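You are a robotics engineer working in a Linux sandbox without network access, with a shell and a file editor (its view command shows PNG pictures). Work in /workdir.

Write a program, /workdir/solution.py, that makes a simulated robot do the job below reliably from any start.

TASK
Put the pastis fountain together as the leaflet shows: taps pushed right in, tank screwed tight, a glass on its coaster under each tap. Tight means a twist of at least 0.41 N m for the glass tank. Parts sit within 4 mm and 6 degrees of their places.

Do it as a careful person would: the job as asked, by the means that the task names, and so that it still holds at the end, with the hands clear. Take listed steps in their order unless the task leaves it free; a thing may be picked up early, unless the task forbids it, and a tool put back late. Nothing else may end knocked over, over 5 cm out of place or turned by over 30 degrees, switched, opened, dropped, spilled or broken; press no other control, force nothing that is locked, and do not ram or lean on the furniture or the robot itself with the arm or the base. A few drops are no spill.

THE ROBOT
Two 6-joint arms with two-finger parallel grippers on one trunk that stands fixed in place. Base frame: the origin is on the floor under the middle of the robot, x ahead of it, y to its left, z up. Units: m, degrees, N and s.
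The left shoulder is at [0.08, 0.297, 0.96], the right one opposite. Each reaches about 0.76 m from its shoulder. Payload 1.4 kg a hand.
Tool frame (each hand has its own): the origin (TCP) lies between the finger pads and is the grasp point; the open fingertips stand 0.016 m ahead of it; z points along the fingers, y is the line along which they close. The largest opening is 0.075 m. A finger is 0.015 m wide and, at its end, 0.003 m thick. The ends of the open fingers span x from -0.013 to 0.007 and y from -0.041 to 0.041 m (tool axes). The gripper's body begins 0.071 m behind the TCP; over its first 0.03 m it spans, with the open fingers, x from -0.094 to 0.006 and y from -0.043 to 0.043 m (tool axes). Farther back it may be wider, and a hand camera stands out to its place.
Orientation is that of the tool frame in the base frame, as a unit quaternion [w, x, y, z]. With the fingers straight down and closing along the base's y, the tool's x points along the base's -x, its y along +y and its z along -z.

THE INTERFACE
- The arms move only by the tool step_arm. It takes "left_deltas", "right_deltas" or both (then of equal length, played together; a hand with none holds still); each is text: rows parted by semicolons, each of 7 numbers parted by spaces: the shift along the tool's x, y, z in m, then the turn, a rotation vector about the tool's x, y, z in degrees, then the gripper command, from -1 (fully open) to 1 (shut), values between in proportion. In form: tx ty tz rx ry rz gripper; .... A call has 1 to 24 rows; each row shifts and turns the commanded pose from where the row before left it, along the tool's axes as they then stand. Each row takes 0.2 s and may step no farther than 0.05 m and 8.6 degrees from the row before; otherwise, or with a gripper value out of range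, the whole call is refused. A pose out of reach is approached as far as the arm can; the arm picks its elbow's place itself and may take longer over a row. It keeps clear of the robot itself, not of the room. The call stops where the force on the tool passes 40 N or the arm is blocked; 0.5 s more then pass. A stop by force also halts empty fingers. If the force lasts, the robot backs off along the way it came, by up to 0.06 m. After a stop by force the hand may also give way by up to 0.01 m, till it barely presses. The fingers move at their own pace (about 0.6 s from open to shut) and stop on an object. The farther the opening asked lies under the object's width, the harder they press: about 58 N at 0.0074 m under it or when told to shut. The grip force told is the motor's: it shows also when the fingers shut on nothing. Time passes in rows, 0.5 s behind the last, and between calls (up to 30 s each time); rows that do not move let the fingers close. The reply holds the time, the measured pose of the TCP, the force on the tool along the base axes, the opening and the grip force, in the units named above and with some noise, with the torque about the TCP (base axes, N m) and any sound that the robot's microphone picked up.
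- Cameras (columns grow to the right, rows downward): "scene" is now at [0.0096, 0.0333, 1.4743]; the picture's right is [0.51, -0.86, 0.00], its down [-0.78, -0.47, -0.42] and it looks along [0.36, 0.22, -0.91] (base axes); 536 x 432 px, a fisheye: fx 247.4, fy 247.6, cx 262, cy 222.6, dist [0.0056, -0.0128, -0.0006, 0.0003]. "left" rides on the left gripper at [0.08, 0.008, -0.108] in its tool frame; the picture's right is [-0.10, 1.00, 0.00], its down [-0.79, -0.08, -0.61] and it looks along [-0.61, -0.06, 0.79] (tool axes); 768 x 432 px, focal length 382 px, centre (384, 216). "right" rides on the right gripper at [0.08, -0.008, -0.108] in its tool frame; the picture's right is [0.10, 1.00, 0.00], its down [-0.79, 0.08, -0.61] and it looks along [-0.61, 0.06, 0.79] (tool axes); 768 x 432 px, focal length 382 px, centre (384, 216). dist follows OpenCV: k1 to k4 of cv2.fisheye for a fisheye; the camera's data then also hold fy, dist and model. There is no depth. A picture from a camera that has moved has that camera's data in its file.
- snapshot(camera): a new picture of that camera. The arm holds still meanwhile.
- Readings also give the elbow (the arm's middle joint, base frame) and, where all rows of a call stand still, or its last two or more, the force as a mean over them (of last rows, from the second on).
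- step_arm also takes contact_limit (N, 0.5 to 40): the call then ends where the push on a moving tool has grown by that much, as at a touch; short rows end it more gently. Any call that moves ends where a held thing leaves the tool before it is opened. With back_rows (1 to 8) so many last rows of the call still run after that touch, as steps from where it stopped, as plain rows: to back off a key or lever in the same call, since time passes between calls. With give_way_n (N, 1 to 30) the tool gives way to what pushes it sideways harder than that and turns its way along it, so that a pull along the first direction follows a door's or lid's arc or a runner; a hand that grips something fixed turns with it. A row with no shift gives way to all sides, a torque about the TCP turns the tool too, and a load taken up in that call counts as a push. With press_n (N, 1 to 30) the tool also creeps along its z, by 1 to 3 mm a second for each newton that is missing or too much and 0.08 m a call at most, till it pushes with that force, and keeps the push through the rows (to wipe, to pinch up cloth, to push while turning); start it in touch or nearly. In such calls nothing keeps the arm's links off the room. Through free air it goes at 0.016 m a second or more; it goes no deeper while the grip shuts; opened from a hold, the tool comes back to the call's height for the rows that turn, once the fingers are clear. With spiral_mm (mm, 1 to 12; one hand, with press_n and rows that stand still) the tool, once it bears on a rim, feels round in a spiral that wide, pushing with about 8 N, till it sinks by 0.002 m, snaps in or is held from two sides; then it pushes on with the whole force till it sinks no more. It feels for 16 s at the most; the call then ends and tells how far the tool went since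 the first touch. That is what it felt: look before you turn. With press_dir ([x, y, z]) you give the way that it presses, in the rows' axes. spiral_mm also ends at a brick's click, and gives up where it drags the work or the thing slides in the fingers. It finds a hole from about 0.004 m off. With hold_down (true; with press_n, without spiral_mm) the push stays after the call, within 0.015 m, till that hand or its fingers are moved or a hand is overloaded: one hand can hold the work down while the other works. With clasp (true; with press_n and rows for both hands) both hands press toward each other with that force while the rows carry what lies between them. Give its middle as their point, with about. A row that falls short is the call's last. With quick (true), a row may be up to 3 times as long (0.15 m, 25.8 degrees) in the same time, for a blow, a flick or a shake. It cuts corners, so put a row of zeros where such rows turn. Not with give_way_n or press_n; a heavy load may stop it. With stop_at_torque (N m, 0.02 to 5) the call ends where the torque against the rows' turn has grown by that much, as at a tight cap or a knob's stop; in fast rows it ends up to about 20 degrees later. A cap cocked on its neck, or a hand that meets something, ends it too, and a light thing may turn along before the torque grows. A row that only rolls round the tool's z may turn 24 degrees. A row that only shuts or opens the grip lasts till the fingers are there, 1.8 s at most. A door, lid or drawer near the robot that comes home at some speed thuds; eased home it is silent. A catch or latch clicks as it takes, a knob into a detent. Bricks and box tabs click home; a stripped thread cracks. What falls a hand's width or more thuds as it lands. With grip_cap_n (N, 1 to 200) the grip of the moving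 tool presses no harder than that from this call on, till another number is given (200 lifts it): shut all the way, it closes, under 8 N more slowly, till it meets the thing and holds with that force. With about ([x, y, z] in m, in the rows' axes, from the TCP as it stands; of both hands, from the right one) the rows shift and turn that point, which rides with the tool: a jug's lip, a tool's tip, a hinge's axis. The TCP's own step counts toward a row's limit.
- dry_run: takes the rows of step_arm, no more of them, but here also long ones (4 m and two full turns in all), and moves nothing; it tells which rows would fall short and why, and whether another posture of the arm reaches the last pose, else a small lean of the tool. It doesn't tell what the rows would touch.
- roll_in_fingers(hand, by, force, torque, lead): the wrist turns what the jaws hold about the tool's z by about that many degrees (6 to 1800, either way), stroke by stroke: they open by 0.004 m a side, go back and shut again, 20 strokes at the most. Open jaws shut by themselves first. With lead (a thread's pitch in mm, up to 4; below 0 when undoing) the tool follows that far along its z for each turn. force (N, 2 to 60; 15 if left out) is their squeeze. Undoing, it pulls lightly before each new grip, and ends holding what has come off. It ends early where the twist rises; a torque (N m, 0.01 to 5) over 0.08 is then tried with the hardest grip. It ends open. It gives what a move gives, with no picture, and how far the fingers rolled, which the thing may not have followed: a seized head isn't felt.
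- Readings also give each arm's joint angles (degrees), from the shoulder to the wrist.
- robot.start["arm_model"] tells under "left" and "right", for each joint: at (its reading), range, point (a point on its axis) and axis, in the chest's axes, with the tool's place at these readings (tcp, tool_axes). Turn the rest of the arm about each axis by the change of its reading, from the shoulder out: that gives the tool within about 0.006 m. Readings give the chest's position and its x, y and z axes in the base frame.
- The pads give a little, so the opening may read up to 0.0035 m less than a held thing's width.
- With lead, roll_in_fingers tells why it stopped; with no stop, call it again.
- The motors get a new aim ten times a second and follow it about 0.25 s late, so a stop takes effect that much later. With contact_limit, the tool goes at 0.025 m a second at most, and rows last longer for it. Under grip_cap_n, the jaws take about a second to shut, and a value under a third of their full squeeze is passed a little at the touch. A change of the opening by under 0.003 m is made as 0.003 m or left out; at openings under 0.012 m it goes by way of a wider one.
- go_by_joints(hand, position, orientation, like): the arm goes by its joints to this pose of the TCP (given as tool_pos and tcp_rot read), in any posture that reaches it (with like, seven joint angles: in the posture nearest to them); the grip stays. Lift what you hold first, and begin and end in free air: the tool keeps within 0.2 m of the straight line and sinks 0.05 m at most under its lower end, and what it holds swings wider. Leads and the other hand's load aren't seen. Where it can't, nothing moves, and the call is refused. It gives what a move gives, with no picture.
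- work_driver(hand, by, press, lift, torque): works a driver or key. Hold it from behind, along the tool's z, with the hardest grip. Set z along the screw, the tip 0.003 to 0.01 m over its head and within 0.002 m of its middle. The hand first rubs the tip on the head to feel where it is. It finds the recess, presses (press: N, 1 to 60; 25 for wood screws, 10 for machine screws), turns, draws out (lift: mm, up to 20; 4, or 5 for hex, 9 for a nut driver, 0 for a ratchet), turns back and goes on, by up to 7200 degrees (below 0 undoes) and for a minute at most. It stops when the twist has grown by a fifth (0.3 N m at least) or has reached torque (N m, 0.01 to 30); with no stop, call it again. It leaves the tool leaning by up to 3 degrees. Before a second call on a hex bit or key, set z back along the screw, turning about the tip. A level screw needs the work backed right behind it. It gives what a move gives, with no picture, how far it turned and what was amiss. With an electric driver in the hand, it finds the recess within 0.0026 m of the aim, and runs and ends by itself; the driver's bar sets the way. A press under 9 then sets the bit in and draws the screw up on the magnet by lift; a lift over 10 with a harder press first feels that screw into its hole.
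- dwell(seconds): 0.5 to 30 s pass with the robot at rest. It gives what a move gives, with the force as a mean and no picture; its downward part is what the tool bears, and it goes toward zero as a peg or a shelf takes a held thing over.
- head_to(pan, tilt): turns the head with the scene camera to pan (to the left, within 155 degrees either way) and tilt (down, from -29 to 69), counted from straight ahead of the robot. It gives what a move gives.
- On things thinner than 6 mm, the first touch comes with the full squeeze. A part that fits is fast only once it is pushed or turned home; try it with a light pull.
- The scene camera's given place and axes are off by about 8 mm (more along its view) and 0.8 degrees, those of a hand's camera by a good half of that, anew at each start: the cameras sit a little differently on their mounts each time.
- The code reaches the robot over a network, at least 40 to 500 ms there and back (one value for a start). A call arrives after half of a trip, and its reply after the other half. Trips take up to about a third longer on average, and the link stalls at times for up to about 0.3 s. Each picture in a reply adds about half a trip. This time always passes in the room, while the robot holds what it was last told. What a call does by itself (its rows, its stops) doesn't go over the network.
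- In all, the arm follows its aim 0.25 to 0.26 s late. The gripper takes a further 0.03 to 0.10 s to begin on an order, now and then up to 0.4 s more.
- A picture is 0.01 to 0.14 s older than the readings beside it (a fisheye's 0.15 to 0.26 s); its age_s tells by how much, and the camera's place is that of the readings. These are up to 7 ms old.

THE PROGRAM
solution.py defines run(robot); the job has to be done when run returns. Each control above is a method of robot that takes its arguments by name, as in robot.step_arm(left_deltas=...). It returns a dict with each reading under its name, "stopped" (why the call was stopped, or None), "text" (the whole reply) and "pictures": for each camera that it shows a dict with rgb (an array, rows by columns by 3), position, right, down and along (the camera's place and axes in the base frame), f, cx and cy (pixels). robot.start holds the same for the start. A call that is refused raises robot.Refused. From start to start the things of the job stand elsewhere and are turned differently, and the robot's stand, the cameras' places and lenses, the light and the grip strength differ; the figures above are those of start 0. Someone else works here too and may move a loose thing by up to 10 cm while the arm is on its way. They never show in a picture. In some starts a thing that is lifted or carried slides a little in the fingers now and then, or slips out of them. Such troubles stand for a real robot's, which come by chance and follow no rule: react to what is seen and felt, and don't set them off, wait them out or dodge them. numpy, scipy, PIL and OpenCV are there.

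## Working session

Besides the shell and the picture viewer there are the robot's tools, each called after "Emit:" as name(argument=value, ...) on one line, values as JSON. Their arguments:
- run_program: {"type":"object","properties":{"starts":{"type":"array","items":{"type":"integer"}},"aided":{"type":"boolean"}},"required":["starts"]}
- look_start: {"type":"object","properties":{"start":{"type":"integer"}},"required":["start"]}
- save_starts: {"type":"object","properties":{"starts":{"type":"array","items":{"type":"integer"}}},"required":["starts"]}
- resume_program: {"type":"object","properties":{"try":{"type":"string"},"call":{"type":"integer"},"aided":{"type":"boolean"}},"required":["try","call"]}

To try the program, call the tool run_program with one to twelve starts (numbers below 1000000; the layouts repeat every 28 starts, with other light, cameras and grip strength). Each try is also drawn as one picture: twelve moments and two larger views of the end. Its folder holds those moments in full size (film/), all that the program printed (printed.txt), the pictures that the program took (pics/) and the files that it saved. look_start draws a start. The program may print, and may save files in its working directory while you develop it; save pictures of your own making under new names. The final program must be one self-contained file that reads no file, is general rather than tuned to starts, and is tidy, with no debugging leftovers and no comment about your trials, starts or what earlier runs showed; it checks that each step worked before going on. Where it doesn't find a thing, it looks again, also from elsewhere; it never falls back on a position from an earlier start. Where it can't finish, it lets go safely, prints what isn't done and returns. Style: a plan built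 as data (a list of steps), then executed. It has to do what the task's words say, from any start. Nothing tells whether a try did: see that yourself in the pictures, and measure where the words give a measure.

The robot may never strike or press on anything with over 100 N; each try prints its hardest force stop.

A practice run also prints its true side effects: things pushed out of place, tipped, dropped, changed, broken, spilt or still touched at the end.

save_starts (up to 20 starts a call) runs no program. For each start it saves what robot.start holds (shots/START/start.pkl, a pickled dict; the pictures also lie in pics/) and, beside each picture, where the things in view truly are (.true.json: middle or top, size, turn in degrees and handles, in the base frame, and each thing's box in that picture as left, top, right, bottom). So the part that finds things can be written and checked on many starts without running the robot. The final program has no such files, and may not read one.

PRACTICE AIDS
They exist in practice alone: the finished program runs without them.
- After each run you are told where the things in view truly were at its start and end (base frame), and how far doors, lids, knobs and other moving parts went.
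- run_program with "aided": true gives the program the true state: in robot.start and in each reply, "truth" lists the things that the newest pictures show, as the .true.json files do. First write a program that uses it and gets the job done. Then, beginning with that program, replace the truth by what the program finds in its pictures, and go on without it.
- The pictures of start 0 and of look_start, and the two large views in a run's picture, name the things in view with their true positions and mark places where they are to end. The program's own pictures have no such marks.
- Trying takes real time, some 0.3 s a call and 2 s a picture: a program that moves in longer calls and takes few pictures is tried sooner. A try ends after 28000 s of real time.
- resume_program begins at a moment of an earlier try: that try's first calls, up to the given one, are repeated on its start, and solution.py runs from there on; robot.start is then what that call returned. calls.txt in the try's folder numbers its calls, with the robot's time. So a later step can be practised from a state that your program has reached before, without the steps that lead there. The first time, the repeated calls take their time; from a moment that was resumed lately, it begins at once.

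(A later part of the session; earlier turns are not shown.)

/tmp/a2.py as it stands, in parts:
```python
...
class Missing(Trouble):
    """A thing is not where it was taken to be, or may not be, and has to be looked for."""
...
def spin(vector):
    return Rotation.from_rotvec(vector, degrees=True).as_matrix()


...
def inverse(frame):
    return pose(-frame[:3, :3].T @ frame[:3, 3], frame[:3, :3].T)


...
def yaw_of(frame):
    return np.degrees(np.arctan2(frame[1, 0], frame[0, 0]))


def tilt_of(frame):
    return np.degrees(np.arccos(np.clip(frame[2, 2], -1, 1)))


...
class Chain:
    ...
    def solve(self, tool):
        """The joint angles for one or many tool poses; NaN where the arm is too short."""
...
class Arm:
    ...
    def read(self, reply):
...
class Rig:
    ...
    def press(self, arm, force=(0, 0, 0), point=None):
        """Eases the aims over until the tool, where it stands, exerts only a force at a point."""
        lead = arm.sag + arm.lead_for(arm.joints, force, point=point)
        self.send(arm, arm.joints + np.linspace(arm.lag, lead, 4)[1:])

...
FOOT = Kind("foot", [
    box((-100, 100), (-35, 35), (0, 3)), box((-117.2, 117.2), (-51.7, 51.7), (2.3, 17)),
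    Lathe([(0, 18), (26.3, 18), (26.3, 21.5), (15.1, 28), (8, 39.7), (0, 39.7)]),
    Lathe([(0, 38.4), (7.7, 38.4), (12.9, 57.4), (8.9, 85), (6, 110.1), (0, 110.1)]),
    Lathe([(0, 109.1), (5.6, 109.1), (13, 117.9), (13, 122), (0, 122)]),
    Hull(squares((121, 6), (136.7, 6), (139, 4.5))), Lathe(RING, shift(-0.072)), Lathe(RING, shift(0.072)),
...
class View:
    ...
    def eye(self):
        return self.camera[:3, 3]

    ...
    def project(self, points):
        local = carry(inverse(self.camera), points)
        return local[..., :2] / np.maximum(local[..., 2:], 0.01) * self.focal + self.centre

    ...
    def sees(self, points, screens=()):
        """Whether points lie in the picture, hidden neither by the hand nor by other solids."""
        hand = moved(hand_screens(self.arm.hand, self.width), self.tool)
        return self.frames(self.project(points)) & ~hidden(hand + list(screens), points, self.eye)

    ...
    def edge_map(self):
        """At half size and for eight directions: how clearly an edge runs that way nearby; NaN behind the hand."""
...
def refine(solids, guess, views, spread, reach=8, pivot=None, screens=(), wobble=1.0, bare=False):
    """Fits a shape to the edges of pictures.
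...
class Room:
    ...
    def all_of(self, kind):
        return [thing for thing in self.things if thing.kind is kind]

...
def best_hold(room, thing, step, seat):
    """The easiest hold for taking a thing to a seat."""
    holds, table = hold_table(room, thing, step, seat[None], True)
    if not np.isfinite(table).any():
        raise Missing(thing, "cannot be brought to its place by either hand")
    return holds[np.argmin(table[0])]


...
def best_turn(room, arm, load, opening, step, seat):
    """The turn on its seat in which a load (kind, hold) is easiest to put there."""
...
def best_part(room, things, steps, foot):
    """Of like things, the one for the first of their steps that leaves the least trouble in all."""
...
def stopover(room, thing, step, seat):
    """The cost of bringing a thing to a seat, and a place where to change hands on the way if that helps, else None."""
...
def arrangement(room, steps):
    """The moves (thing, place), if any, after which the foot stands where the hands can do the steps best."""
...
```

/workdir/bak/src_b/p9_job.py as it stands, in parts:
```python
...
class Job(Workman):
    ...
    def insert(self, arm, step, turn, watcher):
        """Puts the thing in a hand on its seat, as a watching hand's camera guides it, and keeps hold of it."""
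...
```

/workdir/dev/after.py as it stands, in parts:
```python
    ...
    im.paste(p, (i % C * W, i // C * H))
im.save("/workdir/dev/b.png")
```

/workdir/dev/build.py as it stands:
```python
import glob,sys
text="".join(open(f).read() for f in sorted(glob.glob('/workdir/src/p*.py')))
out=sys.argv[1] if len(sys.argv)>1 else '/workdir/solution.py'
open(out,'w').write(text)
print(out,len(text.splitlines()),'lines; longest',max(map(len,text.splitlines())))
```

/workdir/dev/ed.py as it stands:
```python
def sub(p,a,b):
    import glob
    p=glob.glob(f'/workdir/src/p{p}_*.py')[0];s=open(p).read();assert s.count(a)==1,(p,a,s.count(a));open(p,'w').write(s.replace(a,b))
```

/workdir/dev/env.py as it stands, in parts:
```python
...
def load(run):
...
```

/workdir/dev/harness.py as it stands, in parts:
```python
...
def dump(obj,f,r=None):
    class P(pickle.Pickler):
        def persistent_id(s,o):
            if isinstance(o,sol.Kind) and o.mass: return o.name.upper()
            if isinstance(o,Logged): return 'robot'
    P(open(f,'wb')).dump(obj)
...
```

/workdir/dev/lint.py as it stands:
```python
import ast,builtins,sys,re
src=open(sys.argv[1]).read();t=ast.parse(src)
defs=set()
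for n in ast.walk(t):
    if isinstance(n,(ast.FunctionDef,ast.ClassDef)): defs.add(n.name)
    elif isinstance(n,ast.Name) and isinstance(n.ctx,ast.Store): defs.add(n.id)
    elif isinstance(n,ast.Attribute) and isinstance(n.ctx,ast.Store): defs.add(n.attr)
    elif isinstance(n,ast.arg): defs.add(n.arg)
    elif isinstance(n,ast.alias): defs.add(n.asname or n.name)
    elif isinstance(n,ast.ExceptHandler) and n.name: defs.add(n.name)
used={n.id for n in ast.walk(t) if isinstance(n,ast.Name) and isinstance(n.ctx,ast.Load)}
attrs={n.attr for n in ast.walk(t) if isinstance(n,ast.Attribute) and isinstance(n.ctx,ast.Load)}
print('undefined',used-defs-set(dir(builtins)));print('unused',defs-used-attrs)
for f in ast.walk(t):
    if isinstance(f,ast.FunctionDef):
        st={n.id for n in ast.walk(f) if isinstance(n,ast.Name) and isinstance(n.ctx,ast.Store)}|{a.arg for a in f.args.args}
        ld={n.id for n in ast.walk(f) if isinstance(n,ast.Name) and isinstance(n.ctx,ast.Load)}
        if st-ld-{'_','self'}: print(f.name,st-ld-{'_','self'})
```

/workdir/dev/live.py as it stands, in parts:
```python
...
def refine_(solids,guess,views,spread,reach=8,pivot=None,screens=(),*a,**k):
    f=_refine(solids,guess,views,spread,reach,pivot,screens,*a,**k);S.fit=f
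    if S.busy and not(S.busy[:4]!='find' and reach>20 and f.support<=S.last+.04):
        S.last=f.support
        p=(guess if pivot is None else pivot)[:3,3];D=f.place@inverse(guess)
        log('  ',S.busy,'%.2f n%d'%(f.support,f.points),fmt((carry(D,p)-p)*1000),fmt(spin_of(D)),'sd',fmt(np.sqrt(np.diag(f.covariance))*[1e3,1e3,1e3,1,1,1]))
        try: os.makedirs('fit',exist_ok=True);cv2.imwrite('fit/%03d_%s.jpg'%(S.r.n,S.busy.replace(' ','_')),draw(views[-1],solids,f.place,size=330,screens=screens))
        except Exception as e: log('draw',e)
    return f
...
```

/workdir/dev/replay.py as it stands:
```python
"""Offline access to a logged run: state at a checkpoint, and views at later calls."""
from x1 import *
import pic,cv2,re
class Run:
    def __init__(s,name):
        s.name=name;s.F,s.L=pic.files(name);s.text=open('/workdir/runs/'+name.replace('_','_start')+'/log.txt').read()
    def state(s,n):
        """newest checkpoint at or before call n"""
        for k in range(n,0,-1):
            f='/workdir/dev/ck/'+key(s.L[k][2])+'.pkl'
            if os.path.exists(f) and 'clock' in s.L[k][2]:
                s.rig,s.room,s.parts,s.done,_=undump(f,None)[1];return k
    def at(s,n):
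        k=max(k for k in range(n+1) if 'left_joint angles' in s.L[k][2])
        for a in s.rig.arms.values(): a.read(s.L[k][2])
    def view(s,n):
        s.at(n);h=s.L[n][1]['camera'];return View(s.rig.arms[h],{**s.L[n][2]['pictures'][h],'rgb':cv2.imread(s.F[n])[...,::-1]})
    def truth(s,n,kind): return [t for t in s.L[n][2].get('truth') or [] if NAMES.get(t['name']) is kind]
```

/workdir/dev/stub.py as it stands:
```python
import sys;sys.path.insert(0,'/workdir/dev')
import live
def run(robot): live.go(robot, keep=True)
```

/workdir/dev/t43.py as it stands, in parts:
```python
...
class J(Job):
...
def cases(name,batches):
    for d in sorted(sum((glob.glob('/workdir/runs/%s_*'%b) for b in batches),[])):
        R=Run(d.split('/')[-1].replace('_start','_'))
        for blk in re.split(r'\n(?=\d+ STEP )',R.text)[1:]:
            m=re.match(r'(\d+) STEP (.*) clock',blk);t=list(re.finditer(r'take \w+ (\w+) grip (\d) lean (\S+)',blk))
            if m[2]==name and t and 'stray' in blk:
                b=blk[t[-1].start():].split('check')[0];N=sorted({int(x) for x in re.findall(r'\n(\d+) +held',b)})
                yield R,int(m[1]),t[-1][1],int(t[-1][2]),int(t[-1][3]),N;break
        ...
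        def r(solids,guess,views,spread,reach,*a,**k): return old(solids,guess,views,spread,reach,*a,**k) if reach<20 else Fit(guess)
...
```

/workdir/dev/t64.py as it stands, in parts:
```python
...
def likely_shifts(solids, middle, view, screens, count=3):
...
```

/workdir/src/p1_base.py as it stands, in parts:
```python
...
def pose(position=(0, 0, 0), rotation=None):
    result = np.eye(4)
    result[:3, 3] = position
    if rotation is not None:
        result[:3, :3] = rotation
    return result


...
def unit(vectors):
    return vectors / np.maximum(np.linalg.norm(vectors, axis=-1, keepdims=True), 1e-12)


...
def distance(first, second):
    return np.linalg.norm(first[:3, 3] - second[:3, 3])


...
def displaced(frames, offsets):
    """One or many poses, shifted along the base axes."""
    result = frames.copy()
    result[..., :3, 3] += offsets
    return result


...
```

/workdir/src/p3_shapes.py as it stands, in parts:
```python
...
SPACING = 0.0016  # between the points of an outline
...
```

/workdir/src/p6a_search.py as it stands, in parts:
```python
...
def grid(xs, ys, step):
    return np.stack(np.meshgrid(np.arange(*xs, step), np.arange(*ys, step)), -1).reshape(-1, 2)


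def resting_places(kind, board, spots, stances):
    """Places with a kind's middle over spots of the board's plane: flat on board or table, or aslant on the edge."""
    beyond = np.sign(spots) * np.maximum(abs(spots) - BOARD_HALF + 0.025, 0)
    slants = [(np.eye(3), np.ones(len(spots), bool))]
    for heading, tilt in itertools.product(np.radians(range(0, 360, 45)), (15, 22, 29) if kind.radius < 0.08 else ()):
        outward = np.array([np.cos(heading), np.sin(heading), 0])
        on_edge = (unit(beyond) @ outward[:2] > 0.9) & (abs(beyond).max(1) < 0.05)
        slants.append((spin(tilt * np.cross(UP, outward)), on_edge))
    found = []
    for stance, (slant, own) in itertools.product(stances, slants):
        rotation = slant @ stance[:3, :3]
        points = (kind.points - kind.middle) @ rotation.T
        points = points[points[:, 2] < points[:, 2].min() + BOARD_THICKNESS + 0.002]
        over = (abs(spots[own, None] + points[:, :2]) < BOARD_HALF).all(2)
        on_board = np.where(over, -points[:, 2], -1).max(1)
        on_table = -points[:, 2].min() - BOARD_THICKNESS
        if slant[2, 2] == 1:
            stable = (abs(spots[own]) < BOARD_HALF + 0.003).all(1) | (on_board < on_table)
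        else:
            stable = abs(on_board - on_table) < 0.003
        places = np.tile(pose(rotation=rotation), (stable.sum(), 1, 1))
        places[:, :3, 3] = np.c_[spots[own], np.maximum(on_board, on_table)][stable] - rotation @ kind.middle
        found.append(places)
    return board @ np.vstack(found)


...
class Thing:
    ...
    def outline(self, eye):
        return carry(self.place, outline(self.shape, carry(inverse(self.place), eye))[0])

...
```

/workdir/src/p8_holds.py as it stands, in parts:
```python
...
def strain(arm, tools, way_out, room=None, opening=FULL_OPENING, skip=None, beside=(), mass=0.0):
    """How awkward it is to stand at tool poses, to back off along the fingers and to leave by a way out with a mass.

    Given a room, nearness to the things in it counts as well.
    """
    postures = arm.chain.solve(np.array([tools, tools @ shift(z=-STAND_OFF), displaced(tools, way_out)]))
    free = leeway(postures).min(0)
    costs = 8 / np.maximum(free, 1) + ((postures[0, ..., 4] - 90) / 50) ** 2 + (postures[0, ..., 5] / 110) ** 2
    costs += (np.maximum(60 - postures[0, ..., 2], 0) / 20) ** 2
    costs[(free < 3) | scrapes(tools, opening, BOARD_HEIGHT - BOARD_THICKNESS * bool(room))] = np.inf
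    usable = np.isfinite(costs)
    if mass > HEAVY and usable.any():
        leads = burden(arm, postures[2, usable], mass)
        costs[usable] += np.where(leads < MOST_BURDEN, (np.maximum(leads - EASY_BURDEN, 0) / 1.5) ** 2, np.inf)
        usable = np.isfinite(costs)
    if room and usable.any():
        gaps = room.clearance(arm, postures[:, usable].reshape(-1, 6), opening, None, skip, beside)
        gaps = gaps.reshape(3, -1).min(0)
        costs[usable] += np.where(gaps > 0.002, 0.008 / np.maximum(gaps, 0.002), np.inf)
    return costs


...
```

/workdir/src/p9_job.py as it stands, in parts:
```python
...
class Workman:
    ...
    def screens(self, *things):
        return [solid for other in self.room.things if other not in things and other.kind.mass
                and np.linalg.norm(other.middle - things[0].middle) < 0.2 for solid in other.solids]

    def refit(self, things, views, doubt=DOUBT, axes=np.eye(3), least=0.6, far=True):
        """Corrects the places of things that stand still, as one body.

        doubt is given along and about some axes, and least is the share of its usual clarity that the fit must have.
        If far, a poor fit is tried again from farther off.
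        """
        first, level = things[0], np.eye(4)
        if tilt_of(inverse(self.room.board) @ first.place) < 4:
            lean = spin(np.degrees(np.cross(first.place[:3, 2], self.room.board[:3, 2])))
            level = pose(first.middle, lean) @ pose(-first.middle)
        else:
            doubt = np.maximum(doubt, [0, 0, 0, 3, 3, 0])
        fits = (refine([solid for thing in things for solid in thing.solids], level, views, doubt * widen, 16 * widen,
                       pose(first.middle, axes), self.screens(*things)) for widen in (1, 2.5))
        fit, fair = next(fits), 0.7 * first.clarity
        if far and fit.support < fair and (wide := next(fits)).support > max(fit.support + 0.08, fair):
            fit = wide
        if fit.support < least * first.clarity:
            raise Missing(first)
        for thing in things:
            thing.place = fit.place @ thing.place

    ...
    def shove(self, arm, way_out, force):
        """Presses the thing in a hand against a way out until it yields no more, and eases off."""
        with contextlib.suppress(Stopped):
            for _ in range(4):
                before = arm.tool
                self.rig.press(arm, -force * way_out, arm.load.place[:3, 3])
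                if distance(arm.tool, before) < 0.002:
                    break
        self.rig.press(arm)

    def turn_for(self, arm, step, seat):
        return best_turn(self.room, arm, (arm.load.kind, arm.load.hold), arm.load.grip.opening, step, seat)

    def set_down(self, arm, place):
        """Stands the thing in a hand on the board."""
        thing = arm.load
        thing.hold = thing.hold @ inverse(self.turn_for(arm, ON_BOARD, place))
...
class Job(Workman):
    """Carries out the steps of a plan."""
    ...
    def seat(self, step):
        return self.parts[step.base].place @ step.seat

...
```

```bash
cd /workdir && cp -r src bak/src_h2 && cd dev && cat plan28.py | head -40 && cat > edits/e_043.py <<'EOF'
import sys; sys.path.insert(0, '/workdir/dev')
from ed import sub
sub(9, '''        If far, a poor fit is tried again from farther off.
''', '''        If far, an unsure fit is tried again from farther off.
''')
sub(9, '''        fits = (refine([solid for thing in things for solid in thing.solids], level, views, doubt * widen, 16 * widen,
                       pose(first.middle, axes), self.screens(*things)) for widen in (1, 2.5))
        fit, fair = next(fits), 0.7 * first.clarity
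        if far and fit.support < fair and (wide := next(fits)).support > max(fit.support + 0.08, fair):
            fit = wide
''', '''        solids, screens = [solid for thing in things for solid in thing.solids], self.screens(*things)

        def fit_from(offset, widen, reach):
            return refine(solids, displaced(level, offset), views, doubt * widen, reach,
                          pose(first.middle + offset, axes), screens)

        fit = fit_from(np.zeros(3), 1, 16)
        if far and fit.sureness < 0.8 * first.clarity:
            others = [fit_from(offset, 1, 8) for offset in likely_shifts(solids, first.middle, views[-1], screens)]
            other = max(fit_from(np.zeros(3), 2.5, 40), *others, key=lambda own: own.sureness)
            if other.sureness > max(fit.sureness + 0.08, 0.6 * first.clarity):
                fit = other
''')
sub(9, '''        """Presses the thing in a hand against a way out until it yields no more, and eases off."""
        with contextlib.suppress(Stopped):
            for _ in range(4):
                before = arm.tool
                self.rig.press(arm, -force * way_out, arm.load.place[:3, 3])
                if distance(arm.tool, before) < 0.002:
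                    break
        self.rig.press(arm)
''', '''        """Presses the thing in a hand against a way out until it yields no more, and eases off.

        A push that the robot stops is made again more gently.
        """
        for _ in range(4):
            before = arm.tool
            try:
                self.rig.press(arm, -force * way_out, arm.load.place[:3, 3])
            except Stopped:
                force *= 0.75
            else:
                if distance(arm.tool, before) < 0.002:
                    break
        self.rig.press(arm)
''')
sub(8, "np.maximum(60 - postures[0, ..., 2], 0)", "np.maximum(60 - postures[..., 2].min(0), 0)")
s = open('/workdir/src/p6a_search.py').read()
s = s.replace('''def resting_places(''', '''def likely_shifts(solids, middle, view, screens):
    """Three distinct shifts across a view's line of sight that bring the outline of some solids best onto edges."""
    points, directions = outline(solids, view.eye)
    seen = view.sees(points, screens)
    pixels = view.project(points[seen])
    dx, dy = (view.project(points[seen] + SPACING * directions[seen]) - pixels).T
    across = unit(np.cross(middle - view.eye, view.camera[:3, 1]))
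    shifts = grid((-0.018, 0.019), (-0.018, 0.019), 0.001) @ [across, unit(np.cross(middle - view.eye, across))]
    rows, columns, ways = view.edge_map.shape
    shifted = pixels + (view.project(middle + shifts) - view.project(middle))[:, None]
    x, y = np.round(shifted / 2).astype(int).clip(0, [columns - 1, rows - 1]).T
    way = np.round(np.arctan2(dy, dx) * ways / np.pi).astype(int) % ways
    scores = np.minimum(np.hypot(dx, dy), 3) @ np.nan_to_num(view.edge_map[y, x, way[:, None]].astype(np.float32))
    found = []
    for _ in range(3):
        found.append(shifts[np.argmax(scores)])
        scores[np.linalg.norm(shifts - found[-1], axis=1) < 0.004] = -np.inf
    return found


def resting_places(''', 1)
open('/workdir/src/p6a_search.py', 'w').write(s)
EOF
python3 edits/e_043.py; grep -n "def displaced" -A8 ../src/p1_base.py; grep -n "def outline" -A3 ../src/p3_shapes.py | head -20
```

```text
from e2 import *
def paint(things,board,extra=(),S=430):
    im=np.full((int(.42*S),int(.95*S),3),255,np.uint8);P=lambda p:np.c_[(board[1,3]+.475-p[:,1])*S,(board[0,3]+.19-p[:,0])*S].astype(np.int32)
    cv2.polylines(im,[cv2.convexHull(P(carry(board,BOARD.corners)))],1,(0,150,200))
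    col={FOOT:(90,90,90),COASTER:(200,60,0),GLASS:(200,200,0),BLOCK:(0,0,0),TAP:(0,0,220),SEAL:(0,0,120),TANK:(0,160,0),SIEVE:(160,0,160),LID:(0,120,255)}
    for k,pl in things: cv2.fillConvexPoly(im,cv2.convexHull(P(carry(pl,k.points))),col.get(k,(180,180,180)))
    for k,pl in extra: cv2.polylines(im,[cv2.convexHull(P(carry(pl,k.points)))],1,(0,0,255))
    for y in(.3,0,-.3): cv2.circle(im,tuple(P(np.array([[.4,y]]))[0].tolist()),2,(0,0,0),-1)
    return im
def layout(s):
    T=[t for t in truth(s) if t['name'] in NAMES];L=[(NAMES[t['name']],from_truth(t)) for t in T];B=[p for k,p in L if k is BOARD]
    tp=np.mean([p[:3,3] for k,p in L if k is TAP],0);se=[p[:3,3] for k,p in L if k is SEAL]
    if B and se and '-v' in sys.argv: print(s,np.round(np.array([carry(inverse(B[0]),p[:3,3]) for k,p in L if k in(TAP,SEAL)]).ravel()*1000),len(L))
    return [(k,p) for k,p in L if k is not BOARD],B[0] if B else shift(tp[0]+.075,tp[1]+.27,.742)
if __name__=='__main__':
    I=[]
    for s in range(28):
        L,B=layout(s);im=paint(L,B);cv2.putText(im,'%d x%.2f'%(s,B[0,3]),(2,12),0,.45,(0,0,0));I.append(im)
    tile(I,1640)
113:def displaced(frames, offsets):
114-    """One or many poses, shifted along the base axes."""
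115-    result = frames.copy()
116-    result[..., :3, 3] += offsets
117-    return result
118-
119-
120-def blend(first, second, share):
121-    """The pose a share of the way along the straight line between two poses."""
36:    def outline(self, eye):
37-        """Points, directions and outward normals of the rims and silhouettes that face an eye."""
38-        points = self.swept(self.corners[self.ring], self.outward)
39-        before, after = (self.swept(self.normals[self.ring - back], self.outward) for back in (1, 0))
--
90:    def outline(self, eye):
91-        facing = ((eye - self.points)[:, None] * self.normals).sum(2) > 0
92-        shown = (facing[:, 0] != facing[:, 1]) | (facing[:, 0] & (self.normals.prod(1).sum(1) < CREASE))
93-        return self.points[shown], self.directions[shown], unit(self.normals[shown].sum(1))
--
112:def outline(solids, eye):
113-    """Points and directions of the edges of solids that an eye sees."""
114-    found = []
115-    for solid in solids:
```

```bash
cd /workdir/dev && cat > t68.py <<'EOF'
"""loose parts: capture and false finds of refit, old against new"""
from t43 import *
import sys
def old_refit(self, things, views, doubt=sol.DOUBT, axes=np.eye(3), least=0.6, far=True):
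        first, level = things[0], np.eye(4)
        if tilt_of(inverse(self.room.board) @ first.place) < 4:
            lean = spin(np.degrees(np.cross(first.place[:3, 2], self.room.board[:3, 2])))
            level = pose(first.middle, lean) @ pose(-first.middle)
        else:
            doubt = np.maximum(doubt, [0, 0, 0, 3, 3, 0])
        fits = (refine([solid for thing in things for solid in thing.solids], level, views, doubt * widen, 16 * widen,
                       pose(first.middle, axes), self.screens(*things)) for widen in (1, 2.5))
        fit, fair = next(fits), 0.7 * first.clarity
        if far and fit.support < fair and (wide := next(fits)).support > max(fit.support + 0.08, fair):
            fit = wide
        if fit.support < least * first.clarity:
            raise Missing(first)
        for thing in things:
            thing.place = fit.place @ thing.place
out=[];rng=np.random.default_rng(int(sys.argv[1]))
for d in sorted(sum((glob.glob('/workdir/runs/%s_*'%b) for b in sys.argv[2:]),[])):
    R=Run(d.split('/')[-1].replace('_start','_'))
    for blk in re.split(r'\n(?=\d+ STEP )',R.text)[1:]:
        m=re.match(r'(\d+) STEP (.*) clock',blk);t=re.search(r'take (\w+) (\w+) grip \d lean \S+ \[(.*?)\].*\n(?:.*truth.*\n)*(\d+) +refit',blk)
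        if not t or 'TROUBLE' in blk or 'find' in blk: continue
        if R.state(int(m[1])) is None: continue
        j=J(R);c=np.array(t[3].split(),float);th=min(j.room.things,key=lambda o:np.linalg.norm(o.middle-c))
        if th.kind.name!=t[1] or np.linalg.norm(th.middle-c)>.003 or int(t[4]) not in R.F: continue
        v=R.view(int(t[4]));P0=th.place
        try: old_refit(j,[th],[v])
        except Missing: continue
        P=th.place;m0=th.middle
        for mag in (-1,7,14,25,50):
            a=rng.uniform(0,6.3);res=[]
            for f in (old_refit,Job.refit):
                th.place=P0 if mag<0 else displaced(P,np.array([np.cos(a),np.sin(a),0])*mag/1000)
                try: f(j,[th],[v]);res.append(np.linalg.norm(th.middle-m0)*1000)
                except Missing: res.append(None)
            out.append((R.name,th.kind.name,mag,res))
pickle.dump(out,open('/tmp/t68_%s.pkl'%sys.argv[1],'wb'))
EOF
cat > t69.py <<'EOF'
import pickle,glob,collections,numpy as np,sys
D=sum((pickle.load(open(f,'rb')) for f in glob.glob('/tmp/t68_*.pkl')),[])
for mag in (-1,7,14,25,50):
    for i in (0,1):
        k=collections.Counter('miss' if r[i] is None else 'ok' if r[i]<4 else 'off<10' if r[i]<10 else 'false' for _,_,m,r in D if m==mag)
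        print(mag,'old new'.split()[i],sorted(k.items()),dict(collections.Counter(n for _,n,m,r in D if m==mag and r[i] is not None and r[i]>=4)))
EOF
export OMP_NUM_THREADS=1 OPENBLAS_NUM_THREADS=1; (python3 t68.py 1 042 > /tmp/o1.txt 2>&1 &  python3 t68.py 2 040 > /tmp/o2.txt 2>&1; wait); cat /tmp/o1.txt /tmp/o2.txt; python3 t69.py
```

```text
-1 old [('ok', 210)] {}
-1 new [('ok', 210)] {}
7 old [('ok', 210)] {}
7 new [('ok', 210)] {}
14 old [('false', 1), ('off<10', 7), ('ok', 202)] {'glass': 3, 'block': 1, 'sieve': 3, 'foot': 1}
14 new [('ok', 210)] {}
25 old [('false', 1), ('miss', 135), ('off<10', 1), ('ok', 73)] {'block': 1, 'sieve': 1}
25 new [('false', 3), ('miss', 37), ('off<10', 11), ('ok', 159)] {'tap': 6, 'block': 1, 'coaster': 1, 'glass': 3, 'sieve': 2, 'foot': 1}
50 old [('false', 1), ('miss', 209)] {'sieve': 1}
50 new [('miss', 210)] {}
```

```bash
cd /workdir/dev && cat > t70.py <<'EOF'
from t43 import *
import sys
for d in sorted(sum((glob.glob('/workdir/runs/%s_*'%b) for b in sys.argv[1:]),[])):
    R=Run(d.split('/')[-1].replace('_start','_'))
    n=int(re.search(r'CHECKPOINT survey call (\d+)',R.text)[1])
    if R.state(n) is None: continue
    j=J(R);t=time.time()
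    moves=arrangement(j.room,j.plan[1:]);t=time.time()-t
    for th,p in moves: th.place=p
    foot=j.room.all_of(FOOT)[0];fitted=[];s=''
    for i,step in enumerate(j.plan[1:]):
        things=[x for x in j.room.all_of(step.kind) if x not in fitted];seat=foot.place@step.on_foot
        th=best_part(j.room,things,[o for o in j.plan[1+i:] if o.kind is step.kind],foot.place)
        c,pl=stopover(j.room,th,step,seat)
        if pl is not None: th.place=pl;th.on_stand=False
        h=best_hold(j.room,th,step,seat);turn=best_turn(j.room,h.arm,(th.kind,inverse(h.tool)),h.grip.opening,step,seat)
        e=h.arm.chain.solve(np.array([seat@turn@h.tool,displaced(seat@turn@h.tool,seat[:3,:3]@step.out*step.hover)]))[:,2].min()
        if e<48 or pl is not None: s+=' %s%s:%s%.0f'%(step.name,'*'*(pl is not None),h.arm.hand[0],e)
        th.place=seat;th.on_stand=False;fitted.append(th)
    print(R.name,'%.0fs'%t,len(moves),'[%.3f %.3f] %.0f'%(*foot.place[:2,3],yaw_of(foot.place)),'was',re.search(r'foot at (.*)',R.text)[1],s,flush=True)
EOF
export OMP_NUM_THREADS=1 OPENBLAS_NUM_THREADS=1; (python3 t70.py 042 > /tmp/o1.txt 2>&1 &  python3 t70.py 040 039 > /tmp/o2.txt 2>&1; wait); cat /tmp/o1.txt /tmp/o2.txt
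```

```text
Still running in the background as job /tmp/bash_jobs.1000/bcbc616b8b05 (pid 14135).
```

```bash
cat /tmp/o1.txt /tmp/o2.txt
```

```text
042_244 24s 1 [0.523 0.159] 41 was [0.514 0.130] 40  sieve*:l61 lid*:l57
042_282 52s 1 [0.486 0.175] 40 was [0.461 0.150] 11  sieve*:l59
042_283 29s 1 [0.415 0.025] -90 was [0.408 0.031] -90 
042_284 25s 0 [0.499 0.122] -1 was [0.499 0.122] -1  first coaster:l47 sieve:r41
042_285 30s 1 [0.408 0.009] -80 was [0.431 0.041] 10 
042_286 31s 1 [0.475 0.066] 10 was [0.477 0.115] 178 
042_287 35s 1 [0.423 0.131] 50 was [0.430 0.105] 30 
042_288 20s 2 [0.454 -0.021] -89 was [0.442 -0.008] -90  second tap:r43
042_289 18s 1 [0.523 0.074] 30 was [0.513 0.096] 30  first coaster:l44 sieve:r41
042_290 32s 1 [0.475 0.095] 40 was [0.465 0.100] 41 
039_224 27s 1 [0.512 0.144] 41 was [0.503 0.086] 11  lid*:l59
039_240 35s 1 [0.426 0.115] -10 was [0.416 0.118] -11 
039_241 19s 0 [0.491 0.115] -2 was [0.491 0.115] -2  sieve:r39 lid:r33
039_242 26s 1 [0.458 0.004] 79 was [0.447 0.006] 79  first tap:r41
039_246 12s 1 [0.527 0.152] 50 was [0.524 0.152] 50  first tap:l46 second tap:r28 sieve*:l57
039_247 21s 1 [0.475 0.041] 40 was [0.463 0.046] 40 
039_250 23s 1 [0.466 0.149] 50 was [0.457 0.154] 50  lid:r37
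039_253 30s 1 [0.494 0.094] -0 was [0.503 0.116] 10  first coaster:l41 lid:r46
039_256 25s 0 [0.499 0.122] -1 was [0.499 0.122] -1  first coaster:l47 sieve:r40
039_258 33s 1 [0.475 0.066] 10 was [0.477 0.115] 178 
040_243 22s 0 [0.520 0.126] 8 was [0.488 0.102] 1  first coaster:l45 sieve*:l59
040_244 31s 1 [0.524 0.159] 41 was [0.517 0.124] 40  sieve*:l60 lid*:l56
040_245 26s 1 [0.421 0.030] 79 was [0.424 0.037] 78 
040_248 20s 0 [0.506 0.195] 8 was [0.506 0.195] 8  lid*:l64
040_249 34s 0 [0.495 0.055] 29 was [0.495 0.055] 29 
040_251 32s 0 [0.533 0.236] 66 was [0.533 0.236] 66 
040_252 34s 1 [0.511 0.144] 41 was [0.501 0.088] 11  lid*:l58
040_254 54s 1 [0.472 0.204] 40 was [0.456 0.206] 41  sieve*:l67
040_255 31s 1 [0.415 0.024] -90 was [0.407 0.046] -89 
```

```bash
cd /workdir && kill -- -$(cat /tmp/bash_jobs.1000/bcbc616b8b05/pid) 2>/dev/null; cp bak/src_h2/p8_holds.py src/p8_holds.py; diff -r bak/src_h2 src -x __pycache__; sed -i 's/reach>20 and f.support<=S.last+.04/(reach>20 or reach==8 and S.busy[:5]=="refit") and f.support<=S.last+.04/' dev/live.py; grep -n "S.last" dev/live.py; python3 dev/build.py && python3 dev/lint.py solution.py && awk 'length>120' solution.py | wc -l; cp solution.py bak/solution_i.py; cp -r src bak/src_i; cp dev/stub.py solution.py
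```

```text
diff -r -x __pycache__ bak/src_h2/p6a_search.py src/p6a_search.py
52a53,72
> def likely_shifts(solids, middle, view, screens):
>     """Three distinct shifts across a view's line of sight that bring the outline of some solids best onto edges."""
>     points, directions = outline(solids, view.eye)
>     seen = view.sees(points, screens)
>     pixels = view.project(points[seen])
>     dx, dy = (view.project(points[seen] + SPACING * directions[seen]) - pixels).T
>     across = unit(np.cross(middle - view.eye, view.camera[:3, 1]))
>     shifts = grid((-0.018, 0.019), (-0.018, 0.019), 0.001) @ [across, unit(np.cross(middle - view.eye, across))]
>     rows, columns, ways = view.edge_map.shape
>     shifted = pixels + (view.project(middle + shifts) - view.project(middle))[:, None]
>     x, y = np.round(shifted / 2).astype(int).clip(0, [columns - 1, rows - 1]).T
>     way = np.round(np.arctan2(dy, dx) * ways / np.pi).astype(int) % ways
>     scores = np.minimum(np.hypot(dx, dy), 3) @ np.nan_to_num(view.edge_map[y, x, way[:, None]].astype(np.float32))
>     found = []
>     for _ in range(3):
>         found.append(shifts[np.argmax(scores)])
>         scores[np.linalg.norm(shifts - found[-1], axis=1) < 0.004] = -np.inf
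>     return found
> 
> 
diff -r -x __pycache__ bak/src_h2/p9_job.py src/p9_job.py
55c55
<         If far, a poor fit is tried again from farther off.
---
>         If far, an unsure fit is tried again from farther off.
63,67c63,74
<         fits = (refine([solid for thing in things for solid in thing.solids], level, views, doubt * widen, 16 * widen,
<                        pose(first.middle, axes), self.screens(*things)) for widen in (1, 2.5))
<         fit, fair = next(fits), 0.7 * first.clarity
<         if far and fit.support < fair and (wide := next(fits)).support > max(fit.support + 0.08, fair):
<             fit = wide
---
>         solids, screens = [solid for thing in things for solid in thing.solids], self.screens(*things)
> 
>         def fit_from(offset, widen, reach):
>             return refine(solids, displaced(level, offset), views, doubt * widen, reach,
>                           pose(first.middle + offset, axes), screens)
> 
>         fit = fit_from(np.zeros(3), 1, 16)
>         if far and fit.sureness < 0.8 * first.clarity:
>             others = [fit_from(offset, 1, 8) for offset in likely_shifts(solids, first.middle, views[-1], screens)]
>             other = max(fit_from(np.zeros(3), 2.5, 40), *others, key=lambda own: own.sureness)
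>             if other.sureness > max(fit.sureness + 0.08, 0.6 * first.clarity):
>                 fit = other
236,239c243,249
<         """Presses the thing in a hand against a way out until it yields no more, and eases off."""
<         with contextlib.suppress(Stopped):
<             for _ in range(4):
<                 before = arm.tool
---
>         """Presses the thing in a hand against a way out until it yields no more, and eases off.
> 
>         A push that the robot stops is made again more gently.
>         """
>         for _ in range(4):
>             before = arm.tool
>             try:
240a251,253
>             except Stopped:
>                 force *= 0.75
>             else:
15:    if S.busy and not(S.busy[:4]!='find' and (reach>20 or reach==8 and S.busy[:5]=="refit") and f.support<=S.last+.04):
16:        S.last=f.support
/workdir/solution.py 2455 lines; longest 120
undefined set()
unused {'_'}
0
```

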